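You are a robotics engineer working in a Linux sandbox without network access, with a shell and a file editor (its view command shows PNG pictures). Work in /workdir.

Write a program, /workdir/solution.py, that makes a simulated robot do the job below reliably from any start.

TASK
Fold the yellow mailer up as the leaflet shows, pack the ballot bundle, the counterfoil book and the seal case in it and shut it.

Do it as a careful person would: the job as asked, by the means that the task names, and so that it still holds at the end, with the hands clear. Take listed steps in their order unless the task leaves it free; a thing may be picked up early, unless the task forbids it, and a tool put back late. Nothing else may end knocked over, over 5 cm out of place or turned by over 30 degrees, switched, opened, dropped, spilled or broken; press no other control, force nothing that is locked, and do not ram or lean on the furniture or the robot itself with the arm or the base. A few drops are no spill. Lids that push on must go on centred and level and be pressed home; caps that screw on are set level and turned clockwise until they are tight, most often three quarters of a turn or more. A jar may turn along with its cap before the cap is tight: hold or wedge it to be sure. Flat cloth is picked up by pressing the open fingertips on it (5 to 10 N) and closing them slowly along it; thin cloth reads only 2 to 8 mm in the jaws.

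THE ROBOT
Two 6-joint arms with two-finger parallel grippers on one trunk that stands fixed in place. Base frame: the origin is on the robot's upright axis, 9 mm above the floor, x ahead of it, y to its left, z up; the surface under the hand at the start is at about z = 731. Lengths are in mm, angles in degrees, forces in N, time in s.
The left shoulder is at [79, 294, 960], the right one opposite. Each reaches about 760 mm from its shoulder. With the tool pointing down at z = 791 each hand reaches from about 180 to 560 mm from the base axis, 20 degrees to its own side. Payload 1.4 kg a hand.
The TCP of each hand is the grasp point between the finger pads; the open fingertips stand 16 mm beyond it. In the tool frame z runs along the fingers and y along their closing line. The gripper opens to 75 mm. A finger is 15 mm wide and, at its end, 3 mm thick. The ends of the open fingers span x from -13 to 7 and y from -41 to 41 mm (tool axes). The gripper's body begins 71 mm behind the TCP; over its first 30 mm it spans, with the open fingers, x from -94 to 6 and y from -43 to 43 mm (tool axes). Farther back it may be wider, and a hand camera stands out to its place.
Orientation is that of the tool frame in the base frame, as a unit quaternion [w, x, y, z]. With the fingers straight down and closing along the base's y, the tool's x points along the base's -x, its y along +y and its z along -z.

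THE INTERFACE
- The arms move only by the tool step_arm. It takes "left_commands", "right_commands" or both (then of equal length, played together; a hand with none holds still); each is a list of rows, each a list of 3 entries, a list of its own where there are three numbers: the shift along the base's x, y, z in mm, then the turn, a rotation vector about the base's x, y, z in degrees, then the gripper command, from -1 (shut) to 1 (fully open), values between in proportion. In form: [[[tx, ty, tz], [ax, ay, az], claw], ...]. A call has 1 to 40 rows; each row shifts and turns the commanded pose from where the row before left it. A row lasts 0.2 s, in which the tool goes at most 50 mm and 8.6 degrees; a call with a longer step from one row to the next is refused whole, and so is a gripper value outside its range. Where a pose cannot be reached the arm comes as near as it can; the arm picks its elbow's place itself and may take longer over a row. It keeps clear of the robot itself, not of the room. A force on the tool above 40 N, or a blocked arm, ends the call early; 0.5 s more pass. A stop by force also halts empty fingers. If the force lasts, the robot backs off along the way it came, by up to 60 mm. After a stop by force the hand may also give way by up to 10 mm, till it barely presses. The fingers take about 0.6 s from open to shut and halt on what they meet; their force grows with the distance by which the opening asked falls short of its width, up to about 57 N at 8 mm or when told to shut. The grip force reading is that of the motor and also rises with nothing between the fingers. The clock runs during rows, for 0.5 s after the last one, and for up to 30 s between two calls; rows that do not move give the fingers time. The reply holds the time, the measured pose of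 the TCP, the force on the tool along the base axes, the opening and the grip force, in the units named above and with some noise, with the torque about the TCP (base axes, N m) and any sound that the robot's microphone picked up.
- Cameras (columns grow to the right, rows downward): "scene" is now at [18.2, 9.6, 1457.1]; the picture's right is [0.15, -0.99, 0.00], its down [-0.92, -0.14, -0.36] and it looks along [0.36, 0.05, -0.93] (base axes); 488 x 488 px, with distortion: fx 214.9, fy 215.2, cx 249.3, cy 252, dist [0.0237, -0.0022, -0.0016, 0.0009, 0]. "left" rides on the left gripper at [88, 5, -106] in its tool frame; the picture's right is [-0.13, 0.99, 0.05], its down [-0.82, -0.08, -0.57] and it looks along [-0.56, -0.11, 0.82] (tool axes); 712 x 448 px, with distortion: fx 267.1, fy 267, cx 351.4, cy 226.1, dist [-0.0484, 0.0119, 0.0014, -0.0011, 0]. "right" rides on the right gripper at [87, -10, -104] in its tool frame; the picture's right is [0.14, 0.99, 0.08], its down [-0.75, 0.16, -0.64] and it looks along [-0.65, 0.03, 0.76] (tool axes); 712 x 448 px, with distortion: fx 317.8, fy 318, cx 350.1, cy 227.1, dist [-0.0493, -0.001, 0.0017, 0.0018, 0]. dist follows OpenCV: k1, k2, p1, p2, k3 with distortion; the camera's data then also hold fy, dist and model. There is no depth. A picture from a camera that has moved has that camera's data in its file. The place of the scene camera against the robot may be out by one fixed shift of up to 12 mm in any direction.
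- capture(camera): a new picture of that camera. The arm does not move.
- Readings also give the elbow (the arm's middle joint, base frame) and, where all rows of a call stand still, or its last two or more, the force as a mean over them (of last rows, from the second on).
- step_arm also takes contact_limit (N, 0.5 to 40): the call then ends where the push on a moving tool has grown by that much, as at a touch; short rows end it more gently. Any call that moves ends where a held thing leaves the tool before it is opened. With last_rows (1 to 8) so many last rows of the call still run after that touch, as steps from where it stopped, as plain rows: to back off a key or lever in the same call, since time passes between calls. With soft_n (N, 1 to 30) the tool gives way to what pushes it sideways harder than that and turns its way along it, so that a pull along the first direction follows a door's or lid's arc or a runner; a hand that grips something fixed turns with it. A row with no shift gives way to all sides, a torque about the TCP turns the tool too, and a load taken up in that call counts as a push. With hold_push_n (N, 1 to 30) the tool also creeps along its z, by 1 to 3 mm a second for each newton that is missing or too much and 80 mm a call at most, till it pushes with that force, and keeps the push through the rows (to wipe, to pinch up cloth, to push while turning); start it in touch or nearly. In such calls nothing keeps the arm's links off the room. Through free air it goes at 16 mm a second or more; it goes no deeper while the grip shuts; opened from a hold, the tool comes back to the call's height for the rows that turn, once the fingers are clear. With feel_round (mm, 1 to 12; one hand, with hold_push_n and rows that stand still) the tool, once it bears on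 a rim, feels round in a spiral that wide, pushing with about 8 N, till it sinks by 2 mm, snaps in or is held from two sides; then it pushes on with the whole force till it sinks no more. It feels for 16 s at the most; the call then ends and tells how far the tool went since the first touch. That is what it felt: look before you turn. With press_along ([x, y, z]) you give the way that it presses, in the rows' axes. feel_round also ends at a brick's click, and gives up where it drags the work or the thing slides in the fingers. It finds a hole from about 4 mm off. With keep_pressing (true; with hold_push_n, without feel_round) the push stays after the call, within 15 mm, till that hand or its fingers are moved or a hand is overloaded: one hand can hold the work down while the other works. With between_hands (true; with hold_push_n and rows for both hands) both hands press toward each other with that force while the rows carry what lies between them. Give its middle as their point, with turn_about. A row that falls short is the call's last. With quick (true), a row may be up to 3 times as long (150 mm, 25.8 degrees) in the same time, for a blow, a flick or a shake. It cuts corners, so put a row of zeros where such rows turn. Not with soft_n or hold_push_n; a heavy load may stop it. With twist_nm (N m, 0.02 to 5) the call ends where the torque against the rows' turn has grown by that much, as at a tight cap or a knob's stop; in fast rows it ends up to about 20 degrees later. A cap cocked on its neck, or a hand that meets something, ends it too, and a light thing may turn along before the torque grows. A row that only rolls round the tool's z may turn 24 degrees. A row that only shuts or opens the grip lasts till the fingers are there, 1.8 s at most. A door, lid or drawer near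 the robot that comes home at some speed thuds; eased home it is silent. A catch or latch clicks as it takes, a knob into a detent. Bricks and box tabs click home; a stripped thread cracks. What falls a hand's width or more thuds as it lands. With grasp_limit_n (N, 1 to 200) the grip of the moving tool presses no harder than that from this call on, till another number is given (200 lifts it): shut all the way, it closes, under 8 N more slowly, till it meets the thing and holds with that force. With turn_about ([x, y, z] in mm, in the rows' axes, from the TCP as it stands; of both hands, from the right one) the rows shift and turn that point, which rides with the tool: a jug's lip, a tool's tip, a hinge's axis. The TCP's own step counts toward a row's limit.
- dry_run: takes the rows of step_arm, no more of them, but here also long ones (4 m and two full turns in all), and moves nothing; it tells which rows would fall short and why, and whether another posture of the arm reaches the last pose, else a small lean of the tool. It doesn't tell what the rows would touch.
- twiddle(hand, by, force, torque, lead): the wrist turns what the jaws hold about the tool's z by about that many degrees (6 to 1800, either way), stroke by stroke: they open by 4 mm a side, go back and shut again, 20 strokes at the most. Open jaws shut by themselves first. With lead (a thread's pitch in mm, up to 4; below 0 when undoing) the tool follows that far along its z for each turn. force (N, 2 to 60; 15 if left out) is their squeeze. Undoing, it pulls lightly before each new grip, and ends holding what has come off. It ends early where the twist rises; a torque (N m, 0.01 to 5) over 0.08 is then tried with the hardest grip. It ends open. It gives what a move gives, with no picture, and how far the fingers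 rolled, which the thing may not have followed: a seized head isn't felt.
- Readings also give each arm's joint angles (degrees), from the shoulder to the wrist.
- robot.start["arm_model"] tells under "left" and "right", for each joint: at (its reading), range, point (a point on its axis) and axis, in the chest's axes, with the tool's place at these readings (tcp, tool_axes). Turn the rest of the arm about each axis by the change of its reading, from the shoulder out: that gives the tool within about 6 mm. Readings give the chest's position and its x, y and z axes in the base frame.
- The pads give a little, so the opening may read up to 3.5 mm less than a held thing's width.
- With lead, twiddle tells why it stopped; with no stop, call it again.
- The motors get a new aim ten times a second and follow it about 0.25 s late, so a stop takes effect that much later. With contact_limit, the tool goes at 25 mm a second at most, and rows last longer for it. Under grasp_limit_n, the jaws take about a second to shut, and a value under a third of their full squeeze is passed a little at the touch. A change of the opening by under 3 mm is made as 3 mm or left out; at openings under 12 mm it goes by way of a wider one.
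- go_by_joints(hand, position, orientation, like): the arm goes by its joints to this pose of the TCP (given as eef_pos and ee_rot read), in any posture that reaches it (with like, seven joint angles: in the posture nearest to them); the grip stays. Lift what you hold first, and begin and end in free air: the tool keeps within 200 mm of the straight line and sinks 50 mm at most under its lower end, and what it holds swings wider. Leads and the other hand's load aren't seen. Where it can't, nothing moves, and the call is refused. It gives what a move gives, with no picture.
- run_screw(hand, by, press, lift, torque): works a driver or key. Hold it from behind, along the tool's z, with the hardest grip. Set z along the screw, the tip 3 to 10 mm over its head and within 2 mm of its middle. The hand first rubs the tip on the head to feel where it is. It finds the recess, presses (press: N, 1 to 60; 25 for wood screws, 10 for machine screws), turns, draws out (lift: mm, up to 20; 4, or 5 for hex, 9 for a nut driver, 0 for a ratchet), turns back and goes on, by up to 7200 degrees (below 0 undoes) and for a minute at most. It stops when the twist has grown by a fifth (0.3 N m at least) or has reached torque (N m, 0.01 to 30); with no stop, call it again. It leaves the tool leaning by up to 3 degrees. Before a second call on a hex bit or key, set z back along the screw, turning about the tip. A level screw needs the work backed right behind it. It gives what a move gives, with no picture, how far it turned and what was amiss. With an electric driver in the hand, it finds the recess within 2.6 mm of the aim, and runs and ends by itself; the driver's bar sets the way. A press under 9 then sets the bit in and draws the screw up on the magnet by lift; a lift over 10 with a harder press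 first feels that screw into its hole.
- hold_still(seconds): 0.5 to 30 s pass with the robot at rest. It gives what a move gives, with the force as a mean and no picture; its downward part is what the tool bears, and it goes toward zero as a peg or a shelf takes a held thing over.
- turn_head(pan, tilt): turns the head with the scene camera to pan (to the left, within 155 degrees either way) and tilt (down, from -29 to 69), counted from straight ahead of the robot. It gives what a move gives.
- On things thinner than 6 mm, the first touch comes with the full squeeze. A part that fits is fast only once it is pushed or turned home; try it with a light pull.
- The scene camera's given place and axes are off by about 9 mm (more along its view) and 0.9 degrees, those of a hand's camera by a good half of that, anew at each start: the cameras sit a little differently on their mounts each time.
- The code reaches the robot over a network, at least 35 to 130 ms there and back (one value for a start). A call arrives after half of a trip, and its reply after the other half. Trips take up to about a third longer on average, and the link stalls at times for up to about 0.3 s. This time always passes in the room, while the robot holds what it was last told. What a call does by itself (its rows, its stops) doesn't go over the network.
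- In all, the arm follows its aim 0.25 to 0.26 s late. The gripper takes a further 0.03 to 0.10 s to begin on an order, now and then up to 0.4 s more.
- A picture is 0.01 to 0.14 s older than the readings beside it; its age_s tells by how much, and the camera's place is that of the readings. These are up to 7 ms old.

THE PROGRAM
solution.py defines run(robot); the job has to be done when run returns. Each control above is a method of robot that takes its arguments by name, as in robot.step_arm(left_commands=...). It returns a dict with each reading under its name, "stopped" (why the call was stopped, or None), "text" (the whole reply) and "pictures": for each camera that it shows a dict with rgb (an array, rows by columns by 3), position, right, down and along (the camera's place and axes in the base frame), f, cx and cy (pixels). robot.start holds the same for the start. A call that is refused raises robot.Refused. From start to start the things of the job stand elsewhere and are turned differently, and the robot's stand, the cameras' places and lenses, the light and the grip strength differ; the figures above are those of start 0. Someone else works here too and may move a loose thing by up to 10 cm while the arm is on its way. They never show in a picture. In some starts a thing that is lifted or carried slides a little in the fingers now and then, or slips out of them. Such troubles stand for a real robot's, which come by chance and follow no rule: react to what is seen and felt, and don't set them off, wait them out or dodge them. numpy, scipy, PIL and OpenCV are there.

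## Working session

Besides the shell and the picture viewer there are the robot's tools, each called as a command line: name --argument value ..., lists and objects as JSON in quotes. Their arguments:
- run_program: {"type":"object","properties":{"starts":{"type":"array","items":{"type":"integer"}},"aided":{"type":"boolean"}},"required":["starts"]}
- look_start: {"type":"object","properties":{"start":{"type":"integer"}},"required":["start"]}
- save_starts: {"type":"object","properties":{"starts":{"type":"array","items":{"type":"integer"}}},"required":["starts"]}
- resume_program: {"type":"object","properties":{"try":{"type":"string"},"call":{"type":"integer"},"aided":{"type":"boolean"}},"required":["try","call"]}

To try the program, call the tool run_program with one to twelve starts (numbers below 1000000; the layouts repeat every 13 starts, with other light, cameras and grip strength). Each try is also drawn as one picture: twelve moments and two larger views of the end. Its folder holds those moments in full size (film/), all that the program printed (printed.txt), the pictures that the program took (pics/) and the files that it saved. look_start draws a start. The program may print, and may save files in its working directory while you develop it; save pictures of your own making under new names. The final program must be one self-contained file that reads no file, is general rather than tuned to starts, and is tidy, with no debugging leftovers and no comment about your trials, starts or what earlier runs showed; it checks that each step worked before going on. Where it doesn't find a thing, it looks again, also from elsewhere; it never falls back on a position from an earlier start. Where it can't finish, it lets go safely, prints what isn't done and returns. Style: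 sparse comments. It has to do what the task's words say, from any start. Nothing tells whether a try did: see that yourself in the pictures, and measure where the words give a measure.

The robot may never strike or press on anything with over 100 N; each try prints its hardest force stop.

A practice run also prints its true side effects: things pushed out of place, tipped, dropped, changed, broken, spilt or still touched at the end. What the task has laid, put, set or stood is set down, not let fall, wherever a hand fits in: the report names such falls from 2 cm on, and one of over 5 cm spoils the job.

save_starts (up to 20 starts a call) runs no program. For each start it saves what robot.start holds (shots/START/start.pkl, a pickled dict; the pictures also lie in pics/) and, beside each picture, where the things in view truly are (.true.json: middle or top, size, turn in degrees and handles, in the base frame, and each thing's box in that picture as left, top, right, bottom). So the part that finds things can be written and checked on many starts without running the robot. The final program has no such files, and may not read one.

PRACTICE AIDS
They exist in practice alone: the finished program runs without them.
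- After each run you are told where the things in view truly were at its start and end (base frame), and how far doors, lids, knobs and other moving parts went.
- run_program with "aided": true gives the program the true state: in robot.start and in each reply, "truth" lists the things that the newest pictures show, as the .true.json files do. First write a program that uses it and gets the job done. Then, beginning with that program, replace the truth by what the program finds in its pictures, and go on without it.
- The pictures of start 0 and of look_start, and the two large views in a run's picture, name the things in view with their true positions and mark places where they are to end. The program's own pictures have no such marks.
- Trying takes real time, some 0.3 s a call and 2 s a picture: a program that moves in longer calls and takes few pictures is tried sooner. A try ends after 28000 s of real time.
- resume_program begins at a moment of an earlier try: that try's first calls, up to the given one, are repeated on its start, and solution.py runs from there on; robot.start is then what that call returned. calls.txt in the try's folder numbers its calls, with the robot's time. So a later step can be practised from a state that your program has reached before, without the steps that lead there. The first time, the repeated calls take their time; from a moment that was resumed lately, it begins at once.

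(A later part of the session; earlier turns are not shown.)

run_program --starts '[300,301,302,303,304,305,306,307,308,309,310,311]'

```text
start 300: the program ran to its end; ended at 880 s after 448 calls; force stops 0; side effects: none; picture: runs/109_start300/film.png
truly, at the start (base frame, mm): yellow mailer middle [393.0, -127.0, 741.0], turned -87.0 degrees; ballot bundle middle [598.0, 215.0, 748.0], turned 31.0 degrees; yellow mailer inside top [397.0, -127.0, 743.0], turned -87.0 degrees; counterfoil book middle [619.0, 84.0, 748.0], turned -165.0 degrees; seal case middle [498.0, -422.0, 748.0], turned -43.0 degrees; yellow mailer left inner wall middle [383.0, 97.0, 741.0], turned to 0.0 degrees (shut 90.0, open 0.0); yellow mailer left wall top middle [384.0, 58.0, 741.0], turned to 0.0 degrees (shut 90.0, open 0.0); yellow mailer left front ear middle [285.0, 3.0, 741.0], turned to -0.0 degrees (shut 90.0, open 0.0); yellow mailer left outer wall middle [386.0, 18.0, 741.0], turned to 0.0 degrees (shut 90.0, open 0.0); yellow mailer right front ear middle [298.0, -267.0, 741.0], turned to -0.0 degrees (shut 90.0, open 0.0); yellow mailer right outer wall middle [400.0, -272.0, 741.0], turned to -0.0 degrees (shut 90.0, open 0.0); yellow mailer right wall top middle [402.0, -312.0, 741.0], turned to 0.0 degrees (shut 90.0, open 0.0); yellow mailer front wall middle [290.0, -132.0, 741.0], turned to 0.0 degrees (shut 90.0, open 0.0); yellow mailer left back ear middle [488.0, 13.0, 741.0], turned to 0.0 degrees (shut 90.0, open 0.0); yellow mailer right inner wall middle [404.0, -351.0, 741.0], turned to 0.0 degrees (shut 90.0, open 0.0); yellow mailer right back ear middle [501.0, -257.0, 741.0], turned to 0.0 degrees (shut 90.0, open 0.0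)
truly, at the end (base frame, mm): yellow mailer middle [413.0, -1.0, 741.0], turned -86.0 degrees; yellow mailer left wall top middle [406.0, 104.0, 815.0], turned to 89.5 degrees (shut 90.0, open 0.0); yellow mailer right wall top middle [420.0, -106.0, 815.0], turned to 90.1 degrees (shut 90.0, open 0.0); yellow mailer right front ear middle [383.0, -109.0, 777.0], turned to 89.6 degrees (shut 90.0, open 0.0); yellow mailer left front ear middle [369.0, 101.0, 777.0], turned to 89.6 degrees (shut 90.0, open 0.0); yellow mailer left outer wall middle [405.0, 107.0, 778.0], turned to 89.6 degrees (shut 90.0, open 0.0); yellow mailer right outer wall middle [420.0, -110.0, 778.0], turned to 89.6 degrees (shut 90.0, open 0.0); yellow mailer left inner wall middle [406.0, 100.0, 779.0], turned to 90.0 degrees (shut 90.0, open 0.0); yellow mailer right inner wall middle [419.0, -102.0, 778.0], turned to 89.3 degrees (shut 90.0, open 0.0); yellow mailer left lid wing middle [407.0, 94.0, 785.0], turned to 92.9 degrees (shut 90.0, open 0.0); yellow mailer right lid wing middle [420.0, -97.0, 785.0], turned to 92.5 degrees (shut 90.0, open 0.0); yellow mailer front wall middle [346.0, -6.0, 778.0], turned to 89.3 degrees (shut 90.0, open 0.0); yellow mailer tuck flap middle [349.0, -6.0, 777.0], turned to 88.7 degrees (shut 90.0, open 0.0); yellow mailer lid middle [413.0, -1.0, 812.0], turned to 91.0 degrees (shut 90.0, open 0.0); yellow mailer back wall middle [478.0, 3.0, 778.0], turned to 91.0 degrees (shut 90.0, open 0.0)
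truly, parts that move: yellow mailer left inner wall turns from 90 (shut) to 0 (open) degrees: 0 at the start, 0 to 112.8 on the way, 90 at the end; yellow mailer left wall top turns from 90 (shut) to 0 (open) degrees: 0 at the start, -0.1 to 92.3 on the way, 89.5 at the end; yellow mailer left front ear turns from 90 (shut) to 0 (open) degrees: -0 at the start, -72.5 to 172 on the way, 89.6 at the end; yellow mailer left outer wall turns from 90 (shut) to 0 (open) degrees: 0 at the start, 0 to 90.4 on the way, 89.6 at the end; yellow mailer right front ear turns from 90 (shut) to 0 (open) degrees: -0 at the start, -72.5 to 171.9 on the way, 89.6 at the end; yellow mailer right outer wall turns from 90 (shut) to 0 (open) degrees: -0 at the start, -0 to 90.3 on the way, 89.6 at the end; yellow mailer right wall top turns from 90 (shut) to 0 (open) degrees: 0 at the start, -0.3 to 95.9 on the way, 90.1 at the end; yellow mailer front wall turns from 90 (shut) to 0 (open) degrees: 0 at the start, 0 to 159.8 on the way, 89.3 at the end

start 301: the program ran to its end; ended at 888 s after 439 calls; force stops 0; side effects: none; picture: runs/109_start301/film.png
truly, at the start (base frame, mm): yellow mailer middle [405.0, 147.0, 743.0], turned -83.0 degrees; ballot bundle middle [606.0, 421.0, 749.0], turned 79.0 degrees; yellow mailer inside top [409.0, 148.0, 744.0], turned -83.0 degrees; counterfoil book middle [472.0, -287.0, 749.0], turned -18.0 degrees; seal case middle [417.0, 557.0, 749.0], turned -45.0 degrees; yellow mailer right front ear middle [319.0, 2.0, 743.0], turned to -0.0 degrees (shut 90.0, open 0.0); yellow mailer left front ear middle [288.0, 270.0, 743.0], turned to -0.0 degrees (shut 90.0, open 0.0); yellow mailer left outer wall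 middle [388.0, 291.0, 743.0], turned to 0.0 degrees (shut 90.0, open 0.0); yellow mailer right outer wall middle [422.0, 3.0, 743.0], turned to -0.0 degrees (shut 90.0, open 0.0); yellow mailer left wall top middle [384.0, 331.0, 743.0], turned to 0.0 degrees (shut 90.0, open 0.0); yellow mailer right wall top middle [426.0, -36.0, 743.0], turned to 0.0 degrees (shut 90.0, open 0.0); yellow mailer front wall middle [303.0, 136.0, 743.0], turned to 0.0 degrees (shut 90.0, open 0.0); yellow mailer right inner wall middle [431.0, -75.0, 743.0], turned to 0.0 degrees (shut 90.0, open 0.0); yellow mailer left inner wall middle [379.0, 370.0, 743.0], turned to 0.0 degrees (shut 90.0, open 0.0); yellow mailer left back ear middle [490.0, 293.0, 743.0], turned to 0.0 degrees (shut 90.0, open 0.0); yellow mailer right back ear middle [521.0, 25.0, 743.0], turned to 0.0 degrees (shut 90.0, open 0.0)
truly, at the end (base frame, mm): yellow mailer middle [403.0, -7.0, 743.0], turned -86.0 degrees; yellow mailer right wall top middle [410.0, -112.0, 816.0], turned to 91.1 degrees (shut 90.0, open 0.0); yellow mailer left wall top middle [395.0, 98.0, 816.0], turned to 89.2 degrees (shut 90.0, open 0.0); yellow mailer right front ear middle [374.0, -115.0, 778.0], turned to 89.6 degrees (shut 90.0, open 0.0); yellow mailer right outer wall middle [411.0, -115.0, 779.0], turned to 89.6 degrees (shut 90.0, open 0.0); yellow mailer left front ear middle [358.0, 95.0, 778.0], turned to 89.6 degrees (shut 90.0, open 0.0); yellow mailer left outer wall middle [395.0, 101.0, 779.0], turned to 89.6 degrees (shut 90.0, open 0.0); yellow mailer right inner wall middle [410.0, -108.0, 779.0], turned to 88.4 degrees (shut 90.0, open 0.0); yellow mailer right lid wing middle [410.0, -102.0, 786.0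], turned to 92.9 degrees (shut 90.0, open 0.0); yellow mailer left inner wall middle [395.0, 94.0, 780.0], turned to 90.2 degrees (shut 90.0, open 0.0); yellow mailer left lid wing middle [396.0, 88.0, 786.0], turned to 93.3 degrees (shut 90.0, open 0.0); yellow mailer front wall middle [336.0, -12.0, 779.0], turned to 89.3 degrees (shut 90.0, open 0.0); yellow mailer tuck flap middle [339.0, -12.0, 778.0], turned to 88.7 degrees (shut 90.0, open 0.0); yellow mailer lid middle [403.0, -7.0, 813.0], turned to 91.0 degrees (shut 90.0, open 0.0); yellow mailer back wall middle [468.0, -2.0, 779.0], turned to 91.0 degrees (shut 90.0, open 0.0)
truly, parts that move: yellow mailer right front ear turns from 90 (shut) to 0 (open) degrees: -0 at the start, -73 to 172 on the way, 89.6 at the end; yellow mailer left front ear turns from 90 (shut) to 0 (open) degrees: -0 at the start, -73 to 172 on the way, 89.6 at the end; yellow mailer left outer wall turns from 90 (shut) to 0 (open) degrees: 0 at the start, 0 to 90.4 on the way, 89.6 at the end; yellow mailer right outer wall turns from 90 (shut) to 0 (open) degrees: -0 at the start, -0 to 90.3 on the way, 89.6 at the end; yellow mailer left wall top turns from 90 (shut) to 0 (open) degrees: 0 at the start, -0.1 to 91.3 on the way, 89.2 at the end; yellow mailer right wall top turns from 90 (shut) to 0 (open) degrees: 0 at the start, -0.3 to 96.9 on the way, 91.1 at the end; yellow mailer front wall turns from 90 (shut) to 0 (open) degrees: 0 at the start, 0 to 159.9 on the way, 89.3 at the end; yellow mailer right inner wall turns from 90 (shut) to 0 (open) degrees: 0 at the start, 0 to 108.4 on the way, 88.4 at the end

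start 302: the program ran to its end; ended at 937 s after 486 calls; force stops 0; side effects: none; picture: runs/109_start302/film.png
truly, at the start (base frame, mm): yellow mailer middle [409.0, -86.0, 744.0], turned -80.0 degrees; ballot bundle middle [350.0, 406.0, 750.0], turned 54.0 degrees; yellow mailer inside top [413.0, -85.0, 745.0], turned -80.0 degrees; counterfoil book middle [287.0, -505.0, 750.0], turned 94.0 degrees; seal case middle [588.0, 281.0, 750.0], turned 7.0 degrees; yellow mailer right front ear middle [332.0, -236.0, 744.0], turned to -0.0 degrees (shut 90.0, open 0.0); yellow mailer right outer wall middle [433.0, -229.0, 744.0], turned to -0.0 degrees (shut 90.0, open 0.0); yellow mailer front wall middle [308.0, -103.0, 744.0], turned to 0.0 degrees (shut 90.0, open 0.0); yellow mailer left front ear middle [286.0, 30.0, 744.0], turned to -0.0 degrees (shut 90.0, open 0.0); yellow mailer right wall top middle [440.0, -268.0, 744.0], turned to 0.0 degrees (shut 90.0, open 0.0); yellow mailer left wall top middle [377.0, 96.0, 744.0], turned to 0.0 degrees (shut 90.0, open 0.0); yellow mailer right inner wall middle [447.0, -307.0, 744.0], turned to 0.0 degrees (shut 90.0, open 0.0); yellow mailer left inner wall middle [371.0, 135.0, 744.0], turned to 0.0 degrees (shut 90.0, open 0.0); yellow mailer left outer wall middle [384.0, 57.0, 744.0], turned to 0.0 degrees (shut 90.0, open 0.0); yellow mailer right back ear middle [532.0, -202.0, 744.0], turned to 0.0 degrees (shut 90.0, open 0.0); yellow mailer back wall middle [511.0, -68.0, 744.0], turned to -0.0 degrees (shut 90.0, open 0.0)
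truly, at the end (base frame, mm): yellow mailer middle [404.0, 4.0, 744.0], turned -86.0 degrees; yellow mailer left wall top middle [396.0, 109.0, 817.0], turned to 90.0 degrees (shut 90.0, open 0.0); yellow mailer right wall top middle [412.0, -101.0, 817.0], turned to 90.8 degrees (shut 90.0, open 0.0); yellow mailer right front ear middle [375.0, -104.0, 779.0], turned to 89.6 degrees (shut 90.0, open 0.0); yellow mailer left front ear middle [359.0, 106.0, 779.0], turned to 89.6 degrees (shut 90.0, open 0.0); yellow mailer left outer wall middle [396.0, 112.0, 781.0], turned to 89.6 degrees (shut 90.0, open 0.0); yellow mailer left inner wall middle [396.0, 105.0, 781.0], turned to 89.4 degrees (shut 90.0, open 0.0); yellow mailer right outer wall middle [412.0, -104.0, 781.0], turned to 89.6 degrees (shut 90.0, open 0.0); yellow mailer left lid wing middle [397.0, 99.0, 787.0], turned to 93.5 degrees (shut 90.0, open 0.0); yellow mailer right inner wall middle [412.0, -97.0, 781.0], turned to 88.6 degrees (shut 90.0, open 0.0); yellow mailer right lid wing middle [412.0, -92.0, 787.0], turned to 92.6 degrees (shut 90.0, open 0.0); yellow mailer lid middle [404.0, 4.0, 815.0], turned to 91.0 degrees (shut 90.0, open 0.0); yellow mailer front wall middle [337.0, -1.0, 780.0], turned to 89.3 degrees (shut 90.0, open 0.0); yellow mailer tuck flap middle [340.0, -1.0, 779.0], turned to 88.7 degrees (shut 90.0, open 0.0); yellow mailer back wall middle [470.0, 9.0, 781.0], turned to 91.0 degrees (shut 90.0, open 0.0); leaflet middle [760.0, -412.0, 875.0], turned -97.0 degrees
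truly, parts that move: yellow mailer right front ear turns from 90 (shut) to 0 (open) degrees: -0 at the start, -72.8 to 172 on the way, 89.6 at the end; yellow mailer right outer wall turns from 90 (shut) to 0 (open) degrees: -0 at the start, -0 to 90.3 on the way, 89.6 at the end; yellow mailer front wall turns from 90 (shut) to 0 (open) degrees: 0 at the start, 0 to 159.9 on the way, 89.3 at the end; yellow mailer left front ear turns from 90 (shut) to 0 (open) degrees: -0 at the start, -72.8 to 172 on the way, 89.6 at the end; yellow mailer right wall top turns from 90 (shut) to 0 (open) degrees: 0 at the start, -0.3 to 93.4 on the way, 90.8 at the end; yellow mailer left wall top turns from 90 (shut) to 0 (open) degrees: 0 at the start, -0.1 to 92.9 on the way, 90 at the end; yellow mailer right inner wall turns from 90 (shut) to 0 (open) degrees: 0 at the start, 0 to 107.6 on the way, 88.6 at the end; yellow mailer left inner wall turns from 90 (shut) to 0 (open) degrees: 0 at the start, 0 to 116.8 on the way, 89.4 at the end
pack the seal case: the seal case is not in the hand

start 303: the program ran to its end; ended at 1027 s after 516 calls; force stops 0; side effects: none; picture: runs/109_start303/film.png
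truly, at the start (base frame, mm): yellow mailer middle [328.0, 6.0, 733.0], turned -83.0 degrees; ballot bundle middle [310.0, 371.0, 740.0], turned 10.0 degrees; yellow mailer inside top [332.0, 6.0, 735.0], turned -83.0 degrees; counterfoil book middle [461.0, -371.0, 740.0], turned 94.0 degrees; seal case middle [419.0, 287.0, 740.0], turned 99.0 degrees; yellow mailer front wall middle [226.0, -6.0, 733.0], turned to 0.0 degrees (shut 90.0, open 0.0); yellow mailer right front ear middle [243.0, -140.0, 733.0], turned to -0.0 degrees (shut 90.0, open 0.0); yellow mailer right outer wall middle [345.0, -138.0, 733.0], turned to -0.0 degrees (shut 90.0, open 0.0); yellow mailer left outer wall middle [311.0, 150.0, 733.0], turned to 0.0 degrees (shut 90.0, open 0.0); yellow mailer left wall top middle [306.0, 189.0, 733.0], turned to 0.0 degrees (shut 90.0, open 0.0); yellow mailer right wall top middle [350.0, -178.0, 733.0], turned to 0.0 degrees (shut 90.0, open 0.0); yellow mailer left inner wall middle [302.0, 228.0, 733.0], turned to 0.0 degrees (shut 90.0, open 0.0); yellow mailer left front ear middle [211.0, 128.0, 733.0], turned to -0.0 degrees (shut 90.0, open 0.0); yellow mailer left back ear middle [413.0, 152.0, 733.0], turned to 0.0 degrees (shut 90.0, open 0.0); yellow mailer right inner wall middle [355.0, -217.0, 733.0], turned to 0.0 degrees (shut 90.0, open 0.0); yellow mailer back wall middle [431.0, 18.0, 733.0], turned to -0.0 degrees (shut 90.0, open 0.0)
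truly, at the end (base frame, mm): yellow mailer middle [414.0, 0.0, 733.0], turned -86.0 degrees; yellow mailer left wall top middle [406.0, 105.0, 806.0], turned to 87.2 degrees (shut 90.0, open 0.0); yellow mailer right wall top middle [421.0, -105.0, 806.0], turned to 88.2 degrees (shut 90.0, open 0.0); yellow mailer right front ear middle [385.0, -108.0, 769.0], turned to 89.6 degrees (shut 90.0, open 0.0); yellow mailer left front ear middle [369.0, 102.0, 769.0], turned to 89.6 degrees (shut 90.0, open 0.0); yellow mailer left outer wall middle [406.0, 108.0, 770.0], turned to 89.6 degrees (shut 90.0, open 0.0); yellow mailer left inner wall middle [406.0, 101.0, 771.0], turned to 92.3 degrees (shut 90.0, open 0.0); yellow mailer right outer wall middle [422.0, -109.0, 770.0], turned to 89.6 degrees (shut 90.0, open 0.0); yellow mailer left lid wing middle [407.0, 95.0, 776.0], turned to 94.0 degrees (shut 90.0, open 0.0); yellow mailer right inner wall middle [421.0, -101.0, 770.0], turned to 91.3 degrees (shut 90.0, open 0.0); yellow mailer right lid wing middle [421.0, -95.0, 776.0], turned to 94.3 degrees (shut 90.0, open 0.0); yellow mailer lid middle [414.0, 0.0, 804.0], turned to 91.0 degrees (shut 90.0, open 0.0); yellow mailer front wall middle [347.0, -5.0, 769.0], turned to 89.3 degrees (shut 90.0, open 0.0); yellow mailer tuck flap middle [350.0, -5.0, 768.0], turned to 88.7 degrees (shut 90.0, open 0.0); yellow mailer back wall middle [479.0, 5.0, 770.0], turned to 91.0 degrees (shut 90.0, open 0.0); leaflet middle [765.0, -286.0, 864.0], turned -85.0 degrees
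truly, parts that move: yellow mailer front wall turns from 90 (shut) to 0 (open) degrees: 0 at the start, 0 to 160.1 on the way, 89.3 at the end; yellow mailer right front ear turns from 90 (shut) to 0 (open) degrees: -0 at the start, -73.8 to 172 on the way, 89.6 at the end; yellow mailer right outer wall turns from 90 (shut) to 0 (open) degrees: -0 at the start, -0 to 90.4 on the way, 89.6 at the end; yellow mailer left outer wall turns from 90 (shut) to 0 (open) degrees: 0 at the start, 0 to 90.4 on the way, 89.6 at the end; yellow mailer left wall top turns from 90 (shut) to 0 (open) degrees: 0 at the start, -0.1 to 91.4 on the way, 87.2 at the end; yellow mailer right wall top turns from 90 (shut) to 0 (open) degrees: 0 at the start, -0.3 to 96 on the way, 88.2 at the end; yellow mailer left inner wall turns from 90 (shut) to 0 (open) degrees: 0 at the start, 0 to 109.6 on the way, 92.3 at the end; yellow mailer left front ear turns from 90 (shut) to 0 (open) degrees: -0 at the start, -73.8 to 172 on the way, 89.6 at the end
latch the right wall: the tabs do not click
latch the right wall: the tabs do not click

start 304: the program ran to its end; ended at 889 s after 463 calls; force stops 0; side effects: none; picture: runs/109_start304/film.png
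truly, at the start (base frame, mm): yellow mailer middle [403.0, -46.0, 732.0], turned -87.0 degrees; ballot bundle middle [501.0, 243.0, 739.0], turned -57.0 degrees; yellow mailer inside top [407.0, -45.0, 734.0], turned -87.0 degrees; counterfoil book middle [681.0, 256.0, 739.0], turned 109.0 degrees; seal case middle [340.0, -484.0, 739.0], turned 71.0 degrees; yellow mailer right front ear middle [308.0, -186.0, 732.0], turned to -0.0 degrees (shut 90.0, open 0.0); yellow mailer front wall middle [300.0, -51.0, 732.0], turned to 0.0 degrees (shut 90.0, open 0.0); yellow mailer right outer wall middle [410.0, -190.0, 732.0], turned to 0.0 degrees (shut 90.0, open 0.0); yellow mailer right wall top middle [412.0, -230.0, 732.0], turned to 0.0 degrees (shut 90.0, open 0.0); yellow mailer right inner wall middle [414.0, -270.0, 732.0], turned to 0.0 degrees (shut 90.0, open 0.0); yellow mailer right back ear middle [511.0, -175.0, 732.0], turned to 0.0 degrees (shut 90.0, open 0.0); yellow mailer back wall middle [506.0, -40.0, 732.0], turned to -0.0 degrees (shut 90.0, open 0.0); yellow mailer left front ear middle [295.0, 84.0, 732.0], turned to -0.0 degrees (shut 90.0, open 0.0); yellow mailer left outer wall middle [396.0, 99.0, 732.0], turned to 0.0 degrees (shut 90.0, open 0.0); yellow mailer left wall top middle [394.0, 139.0, 732.0], turned to 0.0 degrees (shut 90.0, open 0.0); yellow mailer left back ear middle [498.0, 94.0, 732.0], turned to 0.0 degrees (shut 90.0, open 0.0)
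truly, at the end (base frame, mm): yellow mailer middle [413.0, 5.0, 732.0], turned -86.0 degrees; yellow mailer left wall top middle [405.0, 110.0, 805.0], turned to 90.6 degrees (shut 90.0, open 0.0); yellow mailer right wall top middle [421.0, -99.0, 805.0], turned to 89.3 degrees (shut 90.0, open 0.0); yellow mailer right front ear middle [384.0, -102.0, 768.0], turned to 89.6 degrees (shut 90.0, open 0.0); yellow mailer left front ear middle [368.0, 108.0, 768.0], turned to 89.6 degrees (shut 90.0, open 0.0); yellow mailer left outer wall middle [405.0, 114.0, 769.0], turned to 89.6 degrees (shut 90.0, open 0.0); yellow mailer left inner wall middle [405.0, 107.0, 769.0], turned to 88.9 degrees (shut 90.0, open 0.0); yellow mailer right outer wall middle [421.0, -103.0, 769.0], turned to 89.6 degrees (shut 90.0, open 0.0); yellow mailer left lid wing middle [406.0, 101.0, 775.0], turned to 93.1 degrees (shut 90.0, open 0.0); yellow mailer right inner wall middle [421.0, -96.0, 769.0], turned to 90.1 degrees (shut 90.0, open 0.0); yellow mailer right lid wing middle [421.0, -90.0, 775.0], turned to 93.2 degrees (shut 90.0, open 0.0); yellow mailer lid middle [413.0, 5.0, 803.0], turned to 91.0 degrees (shut 90.0, open 0.0); yellow mailer front wall middle [346.0, 0.0, 768.0], turned to 89.3 degrees (shut 90.0, open 0.0); yellow mailer tuck flap middle [349.0, 1.0, 767.0], turned to 88.7 degrees (shut 90.0, open 0.0); yellow mailer back wall middle [479.0, 10.0, 769.0], turned to 91.0 degrees (shut 90.0, open 0.0); leaflet middle [694.0, -433.0, 863.0], turned -100.0 degrees
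truly, parts that move: yellow mailer right front ear turns from 90 (shut) to 0 (open) degrees: -0 at the start, -72.9 to 172 on the way, 89.6 at the end; yellow mailer front wall turns from 90 (shut) to 0 (open) degrees: 0 at the start, 0 to 159.9 on the way, 89.3 at the end; yellow mailer right outer wall turns from 90 (shut) to 0 (open) degrees: 0 at the start, 0 to 90.3 on the way, 89.6 at the end; yellow mailer right wall top turns from 90 (shut) to 0 (open) degrees: 0 at the start, -0.3 to 94.2 on the way, 89.3 at the end; yellow mailer right inner wall turns from 90 (shut) to 0 (open) degrees: 0 at the start, 0 to 109.4 on the way, 90.1 at the end; yellow mailer right back ear turns from 90 (shut) to 0 (open) degrees: 0 at the start, -29.1 to 168.1 on the way, 89.6 at the end; yellow mailer back wall turns from 90 (shut) to 0 (open) degrees: -0 at the start, -0.8 to 149.4 on the way, 91 at the end; yellow mailer left front ear turns from 90 (shut) to 0 (open) degrees: -0 at the start, -72.9 to 170.2 on the way, 89.6 at the end

start 305: the program ran to its end; ended at 953 s after 487 calls; force stops 0; side effects: none; picture: runs/109_start305/film.png
truly, at the start (base frame, mm): yellow mailer middle [305.0, -95.0, 746.0], turned -77.0 degrees; ballot bundle middle [440.0, 167.0, 753.0], turned -73.0 degrees; yellow mailer inside top [309.0, -94.0, 748.0], turned -77.0 degrees; counterfoil book middle [233.0, 263.0, 753.0], turned -50.0 degrees; seal case middle [394.0, -409.0, 753.0], turned -104.0 degrees; yellow mailer right outer wall middle [337.0, -236.0, 746.0], turned to -0.0 degrees (shut 90.0, open 0.0); yellow mailer right wall top middle [346.0, -275.0, 746.0], turned to 0.0 degrees (shut 90.0, open 0.0); yellow mailer right inner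 wall middle [354.0, -313.0, 746.0], turned to 0.0 degrees (shut 90.0, open 0.0); yellow mailer right front ear middle [236.0, -249.0, 746.0], turned to -0.0 degrees (shut 90.0, open 0.0); yellow mailer right back ear middle [434.0, -204.0, 746.0], turned to 0.0 degrees (shut 90.0, open 0.0); yellow mailer front wall middle [205.0, -117.0, 746.0], turned to 0.0 degrees (shut 90.0, open 0.0); yellow mailer left wall top middle [264.0, 85.0, 746.0], turned to 0.0 degrees (shut 90.0, open 0.0); yellow mailer back wall middle [406.0, -72.0, 746.0], turned to -0.0 degrees (shut 90.0, open 0.0); yellow mailer left inner wall middle [256.0, 124.0, 746.0], turned to 0.0 degrees (shut 90.0, open 0.0); yellow mailer left outer wall middle [273.0, 47.0, 746.0], turned to 0.0 degrees (shut 90.0, open 0.0); yellow mailer left front ear middle [176.0, 14.0, 746.0], turned to -0.0 degrees (shut 90.0, open 0.0)
truly, at the end (base frame, mm): yellow mailer middle [425.0, 5.0, 746.0], turned -87.0 degrees; yellow mailer left wall top middle [419.0, 110.0, 819.0], turned to 90.1 degrees (shut 90.0, open 0.0); yellow mailer right wall top middle [431.0, -100.0, 819.0], turned to 89.4 degrees (shut 90.0, open 0.0); yellow mailer right front ear middle [394.0, -102.0, 782.0], turned to 89.6 degrees (shut 90.0, open 0.0); yellow mailer left front ear middle [383.0, 108.0, 782.0], turned to 89.6 degrees (shut 90.0, open 0.0); yellow mailer left outer wall middle [419.0, 114.0, 783.0], turned to 89.6 degrees (shut 90.0, open 0.0); yellow mailer right outer wall middle [431.0, -103.0, 783.0], turned to 89.6 degrees (shut 90.0, open 0.0); yellow mailer left inner wall middle [419.0, 106.0, 783.0], turned to 89.4 degrees (shut 90.0, open 0.0); yellow mailer left lid wing middle [421.0, 99.0, 790.0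], turned to 95.9 degrees (shut 90.0, open 0.0); yellow mailer right inner wall middle [431.0, -96.0, 783.0], turned to 90.0 degrees (shut 90.0, open 0.0); yellow mailer right lid wing middle [431.0, -90.0, 790.0], turned to 93.0 degrees (shut 90.0, open 0.0); yellow mailer front wall middle [358.0, 1.0, 783.0], turned to 89.3 degrees (shut 90.0, open 0.0); yellow mailer tuck flap middle [361.0, 2.0, 782.0], turned to 88.5 degrees (shut 90.0, open 0.0); yellow mailer lid middle [426.0, 5.0, 817.0], turned to 91.2 degrees (shut 90.0, open 0.0); yellow mailer back wall middle [491.0, 9.0, 783.0], turned to 90.9 degrees (shut 90.0, open 0.0); leaflet middle [701.0, -457.0, 878.0], turned -92.0 degrees
truly, parts that move: yellow mailer right outer wall turns from 90 (shut) to 0 (open) degrees: -0 at the start, -0 to 90.3 on the way, 89.6 at the end; yellow mailer right wall top turns from 90 (shut) to 0 (open) degrees: 0 at the start, -0.3 to 97.4 on the way, 89.4 at the end; yellow mailer right inner wall turns from 90 (shut) to 0 (open) degrees: 0 at the start, 0 to 109.4 on the way, 90 at the end; yellow mailer right front ear turns from 90 (shut) to 0 (open) degrees: -0 at the start, -73.4 to 172 on the way, 89.6 at the end; yellow mailer right back ear turns from 90 (shut) to 0 (open) degrees: 0 at the start, -28.2 to 167.3 on the way, 89.6 at the end; yellow mailer front wall turns from 90 (shut) to 0 (open) degrees: 0 at the start, 0 to 160 on the way, 89.3 at the end; yellow mailer left wall top turns from 90 (shut) to 0 (open) degrees: 0 at the start, -0.1 to 93 on the way, 90.1 at the end; yellow mailer back wall turns from 90 (shut) to 0 (open) degrees: -0 at the start, -0.8 to 149.1 on the way, 90.9 at the end
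pack the counterfoil book: the counterfoil book is not in the hand

start 306: the program ran to its end; ended at 907 s after 439 calls; force stops 0; side effects: none; picture: runs/109_start306/film.png
truly, at the start (base frame, mm): yellow mailer middle [408.0, 133.0, 741.0], turned -112.0 degrees; ballot bundle middle [374.0, -290.0, 748.0], turned 0.0 degrees; yellow mailer inside top [411.0, 131.0, 743.0], turned -112.0 degrees; counterfoil book middle [297.0, 485.0, 748.0], turned 135.0 degrees; seal case middle [449.0, 475.0, 748.0], turned -91.0 degrees; yellow mailer right front ear middle [262.0, 46.0, 741.0], turned to -0.0 degrees (shut 90.0, open 0.0); yellow mailer right outer wall middle [353.0, -1.0, 741.0], turned to -0.0 degrees (shut 90.0, open 0.0); yellow mailer right wall top middle [338.0, -38.0, 741.0], turned to 0.0 degrees (shut 90.0, open 0.0); yellow mailer right inner wall middle [323.0, -75.0, 741.0], turned to 0.0 degrees (shut 90.0, open 0.0); yellow mailer front wall middle [313.0, 172.0, 741.0], turned to 0.0 degrees (shut 90.0, open 0.0); yellow mailer right back ear middle [451.0, -31.0, 741.0], turned to 0.0 degrees (shut 90.0, open 0.0); yellow mailer left front ear middle [365.0, 296.0, 741.0], turned to -0.0 degrees (shut 90.0, open 0.0); yellow mailer back wall middle [503.0, 94.0, 741.0], turned to -0.0 degrees (shut 90.0, open 0.0); yellow mailer left outer wall middle [463.0, 267.0, 741.0], turned to 0.0 degrees (shut 90.0, open 0.0); yellow mailer left wall top middle [478.0, 304.0, 741.0], turned to 0.0 degrees (shut 90.0, open 0.0); yellow mailer left inner wall middle [492.0, 340.0, 741.0], turned to 0.0 degrees (shut 90.0, open 0.0)
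truly, at the end (base frame, mm): yellow mailer middle [411.0, 0.0, 741.0], turned -85.0 degrees; yellow mailer left wall top middle [402.0, 105.0, 814.0], turned to 90.6 degrees (shut 90.0, open 0.0); yellow mailer right wall top middle [421.0, -104.0, 814.0], turned to 89.4 degrees (shut 90.0, open 0.0); yellow mailer right front ear middle [384.0, -108.0, 777.0], turned to 89.6 degrees (shut 90.0, open 0.0); yellow mailer left front ear middle [365.0, 102.0, 777.0], turned to 89.6 degrees (shut 90.0, open 0.0); yellow mailer left outer wall middle [402.0, 109.0, 778.0], turned to 89.6 degrees (shut 90.0, open 0.0); yellow mailer right outer wall middle [421.0, -108.0, 778.0], turned to 89.6 degrees (shut 90.0, open 0.0); yellow mailer left inner wall middle [402.0, 101.0, 778.0], turned to 88.9 degrees (shut 90.0, open 0.0); yellow mailer right inner wall middle [421.0, -101.0, 778.0], turned to 90.0 degrees (shut 90.0, open 0.0); yellow mailer left lid wing middle [403.0, 95.0, 785.0], turned to 93.6 degrees (shut 90.0, open 0.0); yellow mailer right lid wing middle [421.0, -94.0, 785.0], turned to 93.5 degrees (shut 90.0, open 0.0); yellow mailer front wall middle [345.0, -6.0, 778.0], turned to 89.3 degrees (shut 90.0, open 0.0); yellow mailer tuck flap middle [348.0, -5.0, 777.0], turned to 88.7 degrees (shut 90.0, open 0.0); yellow mailer lid middle [412.0, 0.0, 812.0], turned to 91.0 degrees (shut 90.0, open 0.0); yellow mailer back wall middle [477.0, 6.0, 778.0], turned to 91.0 degrees (shut 90.0, open 0.0); leaflet middle [759.0, -312.0, 873.0], turned -92.0 degrees
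truly, parts that move: yellow mailer right front ear turns from 90 (shut) to 0 (open) degrees: -0 at the start, -74 to 172 on the way, 89.6 at the end; yellow mailer right outer wall turns from 90 (shut) to 0 (open) degrees: -0 at the start, -0 to 90.3 on the way, 89.6 at the end; yellow mailer right wall top turns from 90 (shut) to 0 (open) degrees: 0 at the start, -0.3 to 94.4 on the way, 89.4 at the end; yellow mailer right inner wall turns from 90 (shut) to 0 (open) degrees: 0 at the start, 0 to 109.4 on the way, 90 at the end; yellow mailer front wall turns from 90 (shut) to 0 (open) degrees: 0 at the start, 0 to 160.3 on the way, 89.3 at the end; yellow mailer right back ear turns from 90 (shut) to 0 (open) degrees: 0 at the start, -31 to 170.6 on the way, 89.6 at the end; yellow mailer left front ear turns from 90 (shut) to 0 (open) degrees: -0 at the start, -74 to 171.9 on the way, 89.6 at the end; yellow mailer back wall turns from 90 (shut) to 0 (open) degrees: -0 at the start, -0.7 to 149.8 on the way, 91 at the end

start 307: the program ran to its end; ended at 886 s after 452 calls; force stops 0; side effects: none; picture: runs/109_start307/film.png
truly, at the start (base frame, mm): yellow mailer middle [413.0, 3.0, 735.0], turned -59.0 degrees; ballot bundle middle [379.0, -323.0, 741.0], turned -178.0 degrees; yellow mailer inside top [416.0, 5.0, 736.0], turned -59.0 degrees; counterfoil book middle [446.0, 327.0, 741.0], turned 106.0 degrees; seal case middle [653.0, 295.0, 741.0], turned 177.0 degrees; yellow mailer front wall middle [325.0, -51.0, 735.0], turned to 0.0 degrees (shut 90.0, open 0.0); yellow mailer right front ear middle [396.0, -166.0, 735.0], turned to -0.0 degrees (shut 90.0, open 0.0); yellow mailer left front ear middle [256.0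, 66.0, 735.0], turned to -0.0 degrees (shut 90.0, open 0.0); yellow mailer right outer wall middle [488.0, -122.0, 735.0], turned to 0.0 degrees (shut 90.0, open 0.0); yellow mailer right wall top middle [509.0, -156.0, 735.0], turned to 0.0 degrees (shut 90.0, open 0.0); yellow mailer left outer wall middle [338.0, 127.0, 735.0], turned to 0.0 degrees (shut 90.0, open 0.0); yellow mailer back wall middle [501.0, 56.0, 735.0], turned to -0.0 degrees (shut 90.0, open 0.0); yellow mailer right inner wall middle [529.0, -189.0, 735.0], turned to 0.0 degrees (shut 90.0, open 0.0); yellow mailer left wall top middle [317.0, 161.0, 735.0], turned to 0.0 degrees (shut 90.0, open 0.0); yellow mailer right back ear middle [570.0, -60.0, 735.0], turned to 0.0 degrees (shut 90.0, open 0.0); yellow mailer left back ear middle [430.0, 171.0, 735.0], turned to 0.0 degrees (shut 90.0, open 0.0)
truly, at the end (base frame, mm): yellow mailer middle [407.0, -3.0, 735.0], turned -86.0 degrees; yellow mailer left wall top middle [399.0, 102.0, 808.0], turned to 90.3 degrees (shut 90.0, open 0.0); yellow mailer right wall top middle [415.0, -108.0, 808.0], turned to 90.1 degrees (shut 90.0, open 0.0); yellow mailer right front ear middle [378.0, -111.0, 770.0], turned to 89.6 degrees (shut 90.0, open 0.0); yellow mailer left front ear middle [362.0, 99.0, 770.0], turned to 89.6 degrees (shut 90.0, open 0.0); yellow mailer left outer wall middle [399.0, 105.0, 772.0], turned to 89.6 degrees (shut 90.0, open 0.0); yellow mailer right outer wall middle [415.0, -111.0, 772.0], turned to 89.6 degrees (shut 90.0, open 0.0); yellow mailer left inner wall middle [399.0, 98.0, 772.0], turned to 89.1 degrees (shut 90.0, open 0.0); yellow mailer left lid wing middle [400.0, 92.0, 778.0], turned to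 93.6 degrees (shut 90.0, open 0.0); yellow mailer right inner wall middle [415.0, -104.0, 772.0], turned to 89.3 degrees (shut 90.0, open 0.0); yellow mailer right lid wing middle [415.0, -99.0, 778.0], turned to 92.7 degrees (shut 90.0, open 0.0); yellow mailer lid middle [407.0, -3.0, 805.0], turned to 91.0 degrees (shut 90.0, open 0.0); yellow mailer front wall middle [340.0, -8.0, 771.0], turned to 89.3 degrees (shut 90.0, open 0.0); yellow mailer tuck flap middle [343.0, -8.0, 770.0], turned to 88.7 degrees (shut 90.0, open 0.0); yellow mailer back wall middle [473.0, 2.0, 771.0], turned to 91.0 degrees (shut 90.0, open 0.0); leaflet middle [735.0, -372.0, 866.0], turned -91.0 degrees
truly, parts that move: yellow mailer front wall turns from 90 (shut) to 0 (open) degrees: 0 at the start, 0 to 160.2 on the way, 89.3 at the end; yellow mailer right front ear turns from 90 (shut) to 0 (open) degrees: -0 at the start, -73.8 to 172 on the way, 89.6 at the end; yellow mailer left front ear turns from 90 (shut) to 0 (open) degrees: -0 at the start, -73.8 to 171.9 on the way, 89.6 at the end; yellow mailer right outer wall turns from 90 (shut) to 0 (open) degrees: 0 at the start, 0 to 90.3 on the way, 89.6 at the end; yellow mailer right wall top turns from 90 (shut) to 0 (open) degrees: 0 at the start, -0.3 to 95.3 on the way, 90.1 at the end; yellow mailer left outer wall turns from 90 (shut) to 0 (open) degrees: 0 at the start, 0 to 90.4 on the way, 89.6 at the end; yellow mailer back wall turns from 90 (shut) to 0 (open) degrees: -0 at the start, -1 to 149.4 on the way, 91 at the end; yellow mailer right inner wall turns from 90 (shut) to 0 (open) degrees: 0 at the start, 0 to 109.5 on the way, 89.3 at the end

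start 308: the program ran to its end; ended at 1122 s after 587 calls; force stops 0; side effects: none; picture: runs/109_start308/film.png
truly, at the start (base frame, mm): yellow mailer middle [422.0, -108.0, 745.0], turned 27.0 degrees; ballot bundle middle [462.0, 487.0, 751.0], turned -72.0 degrees; yellow mailer inside top [420.0, -105.0, 746.0], turned 27.0 degrees; counterfoil book middle [482.0, -340.0, 751.0], turned -23.0 degrees; seal case middle [609.0, 348.0, 751.0], turned -116.0 degrees; yellow mailer left outer wall middle [292.0, -173.0, 745.0], turned to -0.0 degrees (shut 90.0, open 0.0); yellow mailer left back ear middle [255.0, -77.0, 745.0], turned to 0.0 degrees (shut 90.0, open 0.0); yellow mailer left wall top middle [256.0, -191.0, 745.0], turned to 0.0 degrees (shut 90.0, open 0.0); yellow mailer back wall middle [376.0, -16.0, 745.0], turned to -0.0 degrees (shut 90.0, open 0.0); yellow mailer left inner wall middle [221.0, -208.0, 745.0], turned to 0.0 degrees (shut 90.0, open 0.0); yellow mailer tuck flap middle [287.0, 162.0, 745.0], turned to -0.0 degrees (shut 90.0, open 0.0); yellow mailer left front ear middle [346.0, -259.0, 745.0], turned to -0.0 degrees (shut 90.0, open 0.0); yellow mailer left lid wing middle [219.0, 20.0, 745.0], turned to 0.0 degrees (shut 90.0, open 0.0); yellow mailer front wall middle [468.0, -200.0, 745.0], turned to 0.0 degrees (shut 90.0, open 0.0); yellow mailer lid middle [330.0, 75.0, 745.0], turned to -0.0 degrees (shut 90.0, open 0.0); yellow mailer right lid wing middle [442.0, 131.0, 745.0], turned to 0.0 degrees (shut 90.0, open 0.0)
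truly, at the end (base frame, mm): yellow mailer middle [407.0, -5.0, 745.0], turned -86.0 degrees; yellow mailer right wall top middle [415.0, -110.0, 818.0], turned to 88.8 degrees (shut 90.0, open 0.0); yellow mailer left wall top middle [399.0, 99.0, 818.0], turned to 90.1 degrees (shut 90.0, open 0.0); yellow mailer right front ear middle [378.0, -113.0, 780.0], turned to 89.6 degrees (shut 90.0, open 0.0); yellow mailer left front ear middle [362.0, 97.0, 780.0], turned to 89.6 degrees (shut 90.0, open 0.0); yellow mailer right outer wall middle [415.0, -114.0, 781.0], turned to 89.6 degrees (shut 90.0, open 0.0); yellow mailer left outer wall middle [399.0, 103.0, 781.0], turned to 89.6 degrees (shut 90.0, open 0.0); yellow mailer right inner wall middle [414.0, -107.0, 782.0], turned to 90.6 degrees (shut 90.0, open 0.0); yellow mailer right lid wing middle [414.0, -101.0, 788.0], turned to 92.1 degrees (shut 90.0, open 0.0); yellow mailer left inner wall middle [399.0, 96.0, 782.0], turned to 89.3 degrees (shut 90.0, open 0.0); yellow mailer left lid wing middle [400.0, 90.0, 788.0], turned to 92.7 degrees (shut 90.0, open 0.0); yellow mailer front wall middle [340.0, -10.0, 781.0], turned to 89.3 degrees (shut 90.0, open 0.0); yellow mailer tuck flap middle [343.0, -10.0, 780.0], turned to 88.7 degrees (shut 90.0, open 0.0); yellow mailer lid middle [407.0, -5.0, 815.0], turned to 91.0 degrees (shut 90.0, open 0.0)
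truly, parts that move: yellow mailer left outer wall turns from 90 (shut) to 0 (open) degrees: -0 at the start, -0 to 90.4 on the way, 89.6 at the end; yellow mailer left back ear turns from 90 (shut) to 0 (open) degrees: 0 at the start, -29.3 to 159.2 on the way, 90 at the end; yellow mailer left wall top turns from 90 (shut) to 0 (open) degrees: 0 at the start, -0.2 to 92.7 on the way, 90.1 at the end; yellow mailer back wall turns from 90 (shut) to 0 (open) degrees: -0 at the start, -1.1 to 149.3 on the way, 91 at the end; yellow mailer left inner wall turns from 90 (shut) to 0 (open) degrees: 0 at the start, 0 to 115.1 on the way, 89.3 at the end; yellow mailer tuck flap turns from 90 (shut) to 0 (open) degrees: -0 at the start, -1.3 to 139.3 on the way, 88.7 at the end; yellow mailer left front ear turns from 90 (shut) to 0 (open) degrees: -0 at the start, -71.2 to 171.9 on the way, 89.6 at the end; yellow mailer left lid wing turns from 90 (shut) to 0 (open) degrees: 0 at the start, 0 to 170.2 on the way, 92.7 at the end
pack the seal case: the seal case is not in the hand

start 309: the program ran to its end; ended at 1062 s after 572 calls; force stops 0; side effects: none; picture: runs/109_start309/film.png
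truly, at the start (base frame, mm): yellow mailer middle [423.0, 74.0, 740.0], turned 138.0 degrees; ballot bundle middle [580.0, 318.0, 747.0], turned 157.0 degrees; yellow mailer inside top [420.0, 71.0, 742.0], turned 138.0 degrees; counterfoil book middle [425.0, -389.0, 747.0], turned -175.0 degrees; seal case middle [436.0, 374.0, 747.0], turned 131.0 degrees; yellow mailer lid middle [285.0, -77.0, 740.0], turned to -0.0 degrees (shut 90.0, open 0.0); yellow mailer right lid wing middle [193.0, 6.0, 740.0], turned to 0.0 degrees (shut 90.0, open 0.0); yellow mailer back wall middle [353.0, -2.0, 740.0], turned to -0.0 degrees (shut 90.0, open 0.0); yellow mailer right back ear middle [254.0, 90.0, 740.0], turned to 0.0 degrees (shut 90.0, open 0.0); yellow mailer tuck flap middle [220.0, -150.0, 740.0], turned to -0.0 degrees (shut 90.0, open 0.0); yellow mailer left lid wing middle [377.0, -161.0, 740.0], turned to 0.0 degrees (shut 90.0, open 0.0); yellow mailer left back ear middle [455.0, -92.0, 740.0], turned to 0.0 degrees (shut 90.0, open 0.0); yellow mailer right outer wall middle [315.0, 172.0, 740.0], turned to -0.0 degrees (shut 90.0, open 0.0); yellow mailer right wall top middle [286.0, 198.0, 740.0], turned to 0.0 degrees (shut 90.0, open 0.0); yellow mailer right inner wall middle [256.0, 225.0, 740.0], turned to 0.0 degrees (shut 90.0, open 0.0); yellow mailer left outer wall middle [530.0, -23.0, 740.0], turned to -0.0 degrees (shut 90.0, open 0.0)
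truly, at the end (base frame, mm): yellow mailer middle [402.0, -1.0, 740.0], turned -86.0 degrees; yellow mailer left wall top middle [395.0, 104.0, 813.0], turned to 90.4 degrees (shut 90.0, open 0.0); yellow mailer right wall top middle [410.0, -106.0, 813.0], turned to 89.8 degrees (shut 90.0, open 0.0); yellow mailer right front ear middle [373.0, -108.0, 776.0], turned to 89.6 degrees (shut 90.0, open 0.0); yellow mailer left front ear middle [358.0, 101.0, 776.0], turned to 89.6 degrees (shut 90.0, open 0.0); yellow mailer left outer wall middle [394.0, 108.0, 777.0], turned to 89.6 degrees (shut 90.0, open 0.0); yellow mailer right outer wall middle [410.0, -109.0, 777.0], turned to 89.6 degrees (shut 90.0, open 0.0); yellow mailer left inner wall middle [395.0, 100.0, 777.0], turned to 89.1 degrees (shut 90.0, open 0.0); yellow mailer left lid wing middle [396.0, 94.0, 783.0], turned to 93.2 degrees (shut 90.0, open 0.0); yellow mailer right inner wall middle [409.0, -102.0, 777.0], turned to 89.6 degrees (shut 90.0, open 0.0); yellow mailer right lid wing middle [409.0, -96.0, 783.0], turned to 93.8 degrees (shut 90.0, open 0.0); yellow mailer front wall middle [335.0, -6.0, 776.0], turned to 89.3 degrees (shut 90.0, open 0.0); yellow mailer tuck flap middle [338.0, -5.0, 775.0], turned to 88.7 degrees (shut 90.0, open 0.0); yellow mailer lid middle [402.0, -1.0, 811.0], turned to 91.0 degrees (shut 90.0, open 0.0); leaflet middle [717.0, -437.0, 871.0], turned -102.0 degrees
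truly, parts that move: yellow mailer lid turns from 90 (shut) to 0 (open) degrees: -0 at the start, -15.7 to 91 on the way, 91 at the end; yellow mailer right lid wing turns from 90 (shut) to 0 (open) degrees: 0 at the start, 0 to 168.2 on the way, 93.8 at the end; yellow mailer back wall turns from 90 (shut) to 0 (open) degrees: -0 at the start, -0.9 to 149.6 on the way, 91 at the end; yellow mailer right back ear turns from 90 (shut) to 0 (open) degrees: 0 at the start, -29.8 to 167.1 on the way, 89.6 at the end; yellow mailer tuck flap turns from 90 (shut) to 0 (open) degrees: -0 at the start, -2.3 to 140.9 on the way, 88.7 at the end; yellow mailer left lid wing turns from 90 (shut) to 0 (open) degrees: 0 at the start, 0 to 170.2 on the way, 93.2 at the end; yellow mailer left back ear turns from 90 (shut) to 0 (open) degrees: 0 at the start, -29.8 to 159.1 on the way, 89.6 at the end; yellow mailer right outer wall turns from 90 (shut) to 0 (open) degrees: -0 at the start, -0 to 90.3 on the way, 89.6 at the end

start 310: the program ran to its end; ended at 939 s after 501 calls; force stops 0; side effects: none; picture: runs/109_start310/film.png
truly, at the start (base frame, mm): yellow mailer middle [418.0, 143.0, 749.0], turned -169.0 degrees; ballot bundle middle [547.0, 353.0, 756.0], turned -20.0 degrees; yellow mailer inside top [419.0, 139.0, 751.0], turned -169.0 degrees; counterfoil book middle [367.0, -268.0, 756.0], turned -141.0 degrees; seal case middle [372.0, 339.0, 756.0], turned 107.0 degrees; yellow mailer right back ear middle [305.0, 18.0, 749.0], turned to 0.0 degrees (shut 90.0, open 0.0); yellow mailer right lid wing middle [335.0, -82.0, 749.0], turned to 0.0 degrees (shut 90.0, open 0.0); yellow mailer right wall top middle [237.0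, 108.0, 749.0], turned to 0.0 degrees (shut 90.0, open 0.0); yellow mailer right outer wall middle [276.0, 115.0, 749.0], turned to -0.0 degrees (shut 90.0, open 0.0); yellow mailer right inner wall middle [198.0, 100.0, 749.0], turned to 0.0 degrees (shut 90.0, open 0.0); yellow mailer back wall middle [438.0, 42.0, 749.0], turned to -0.0 degrees (shut 90.0, open 0.0); yellow mailer right front ear middle [266.0, 217.0, 749.0], turned to -0.0 degrees (shut 90.0, open 0.0); yellow mailer lid middle [457.0, -57.0, 749.0], turned to 0.0 degrees (shut 90.0, open 0.0); yellow mailer front wall middle [398.0, 244.0, 749.0], turned to 0.0 degrees (shut 90.0, open 0.0); yellow mailer tuck flap middle [476.0, -153.0, 749.0], turned to -0.0 degrees (shut 90.0, open 0.0); yellow mailer left front ear middle [531.0, 269.0, 749.0], turned to -0.0 degrees (shut 90.0, open 0.0)
truly, at the end (base frame, mm): yellow mailer middle [406.0, -2.0, 749.0], turned -87.0 degrees; yellow mailer left wall top middle [401.0, 103.0, 822.0], turned to 89.9 degrees (shut 90.0, open 0.0); yellow mailer right wall top middle [412.0, -107.0, 822.0], turned to 90.8 degrees (shut 90.0, open 0.0); yellow mailer right front ear middle [376.0, -109.0, 785.0], turned to 89.6 degrees (shut 90.0, open 0.0); yellow mailer left front ear middle [364.0, 101.0, 785.0], turned to 89.6 degrees (shut 90.0, open 0.0); yellow mailer left outer wall middle [400.0, 106.0, 786.0], turned to 89.6 degrees (shut 90.0, open 0.0); yellow mailer right outer wall middle [413.0, -111.0, 786.0], turned to 89.6 degrees (shut 90.0, open 0.0); yellow mailer left inner wall middle [401.0, 99.0, 786.0], turned to 89.5 degrees (shut 90.0, open 0.0); yellow mailer right inner wall middle [412.0, -103.0, 786.0], turned to 88.6 degrees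 (shut 90.0, open 0.0); yellow mailer right lid wing middle [412.0, -98.0, 792.0], turned to 92.3 degrees (shut 90.0, open 0.0); yellow mailer left lid wing middle [402.0, 93.0, 792.0], turned to 93.2 degrees (shut 90.0, open 0.0); yellow mailer front wall middle [340.0, -6.0, 785.0], turned to 89.3 degrees (shut 90.0, open 0.0); yellow mailer tuck flap middle [343.0, -6.0, 784.0], turned to 88.7 degrees (shut 90.0, open 0.0); yellow mailer lid middle [407.0, -2.0, 820.0], turned to 91.0 degrees (shut 90.0, open 0.0); yellow mailer back wall middle [472.0, 2.0, 786.0], turned to 91.0 degrees (shut 90.0, open 0.0); leaflet middle [717.0, -430.0, 880.0], turned -89.0 degrees
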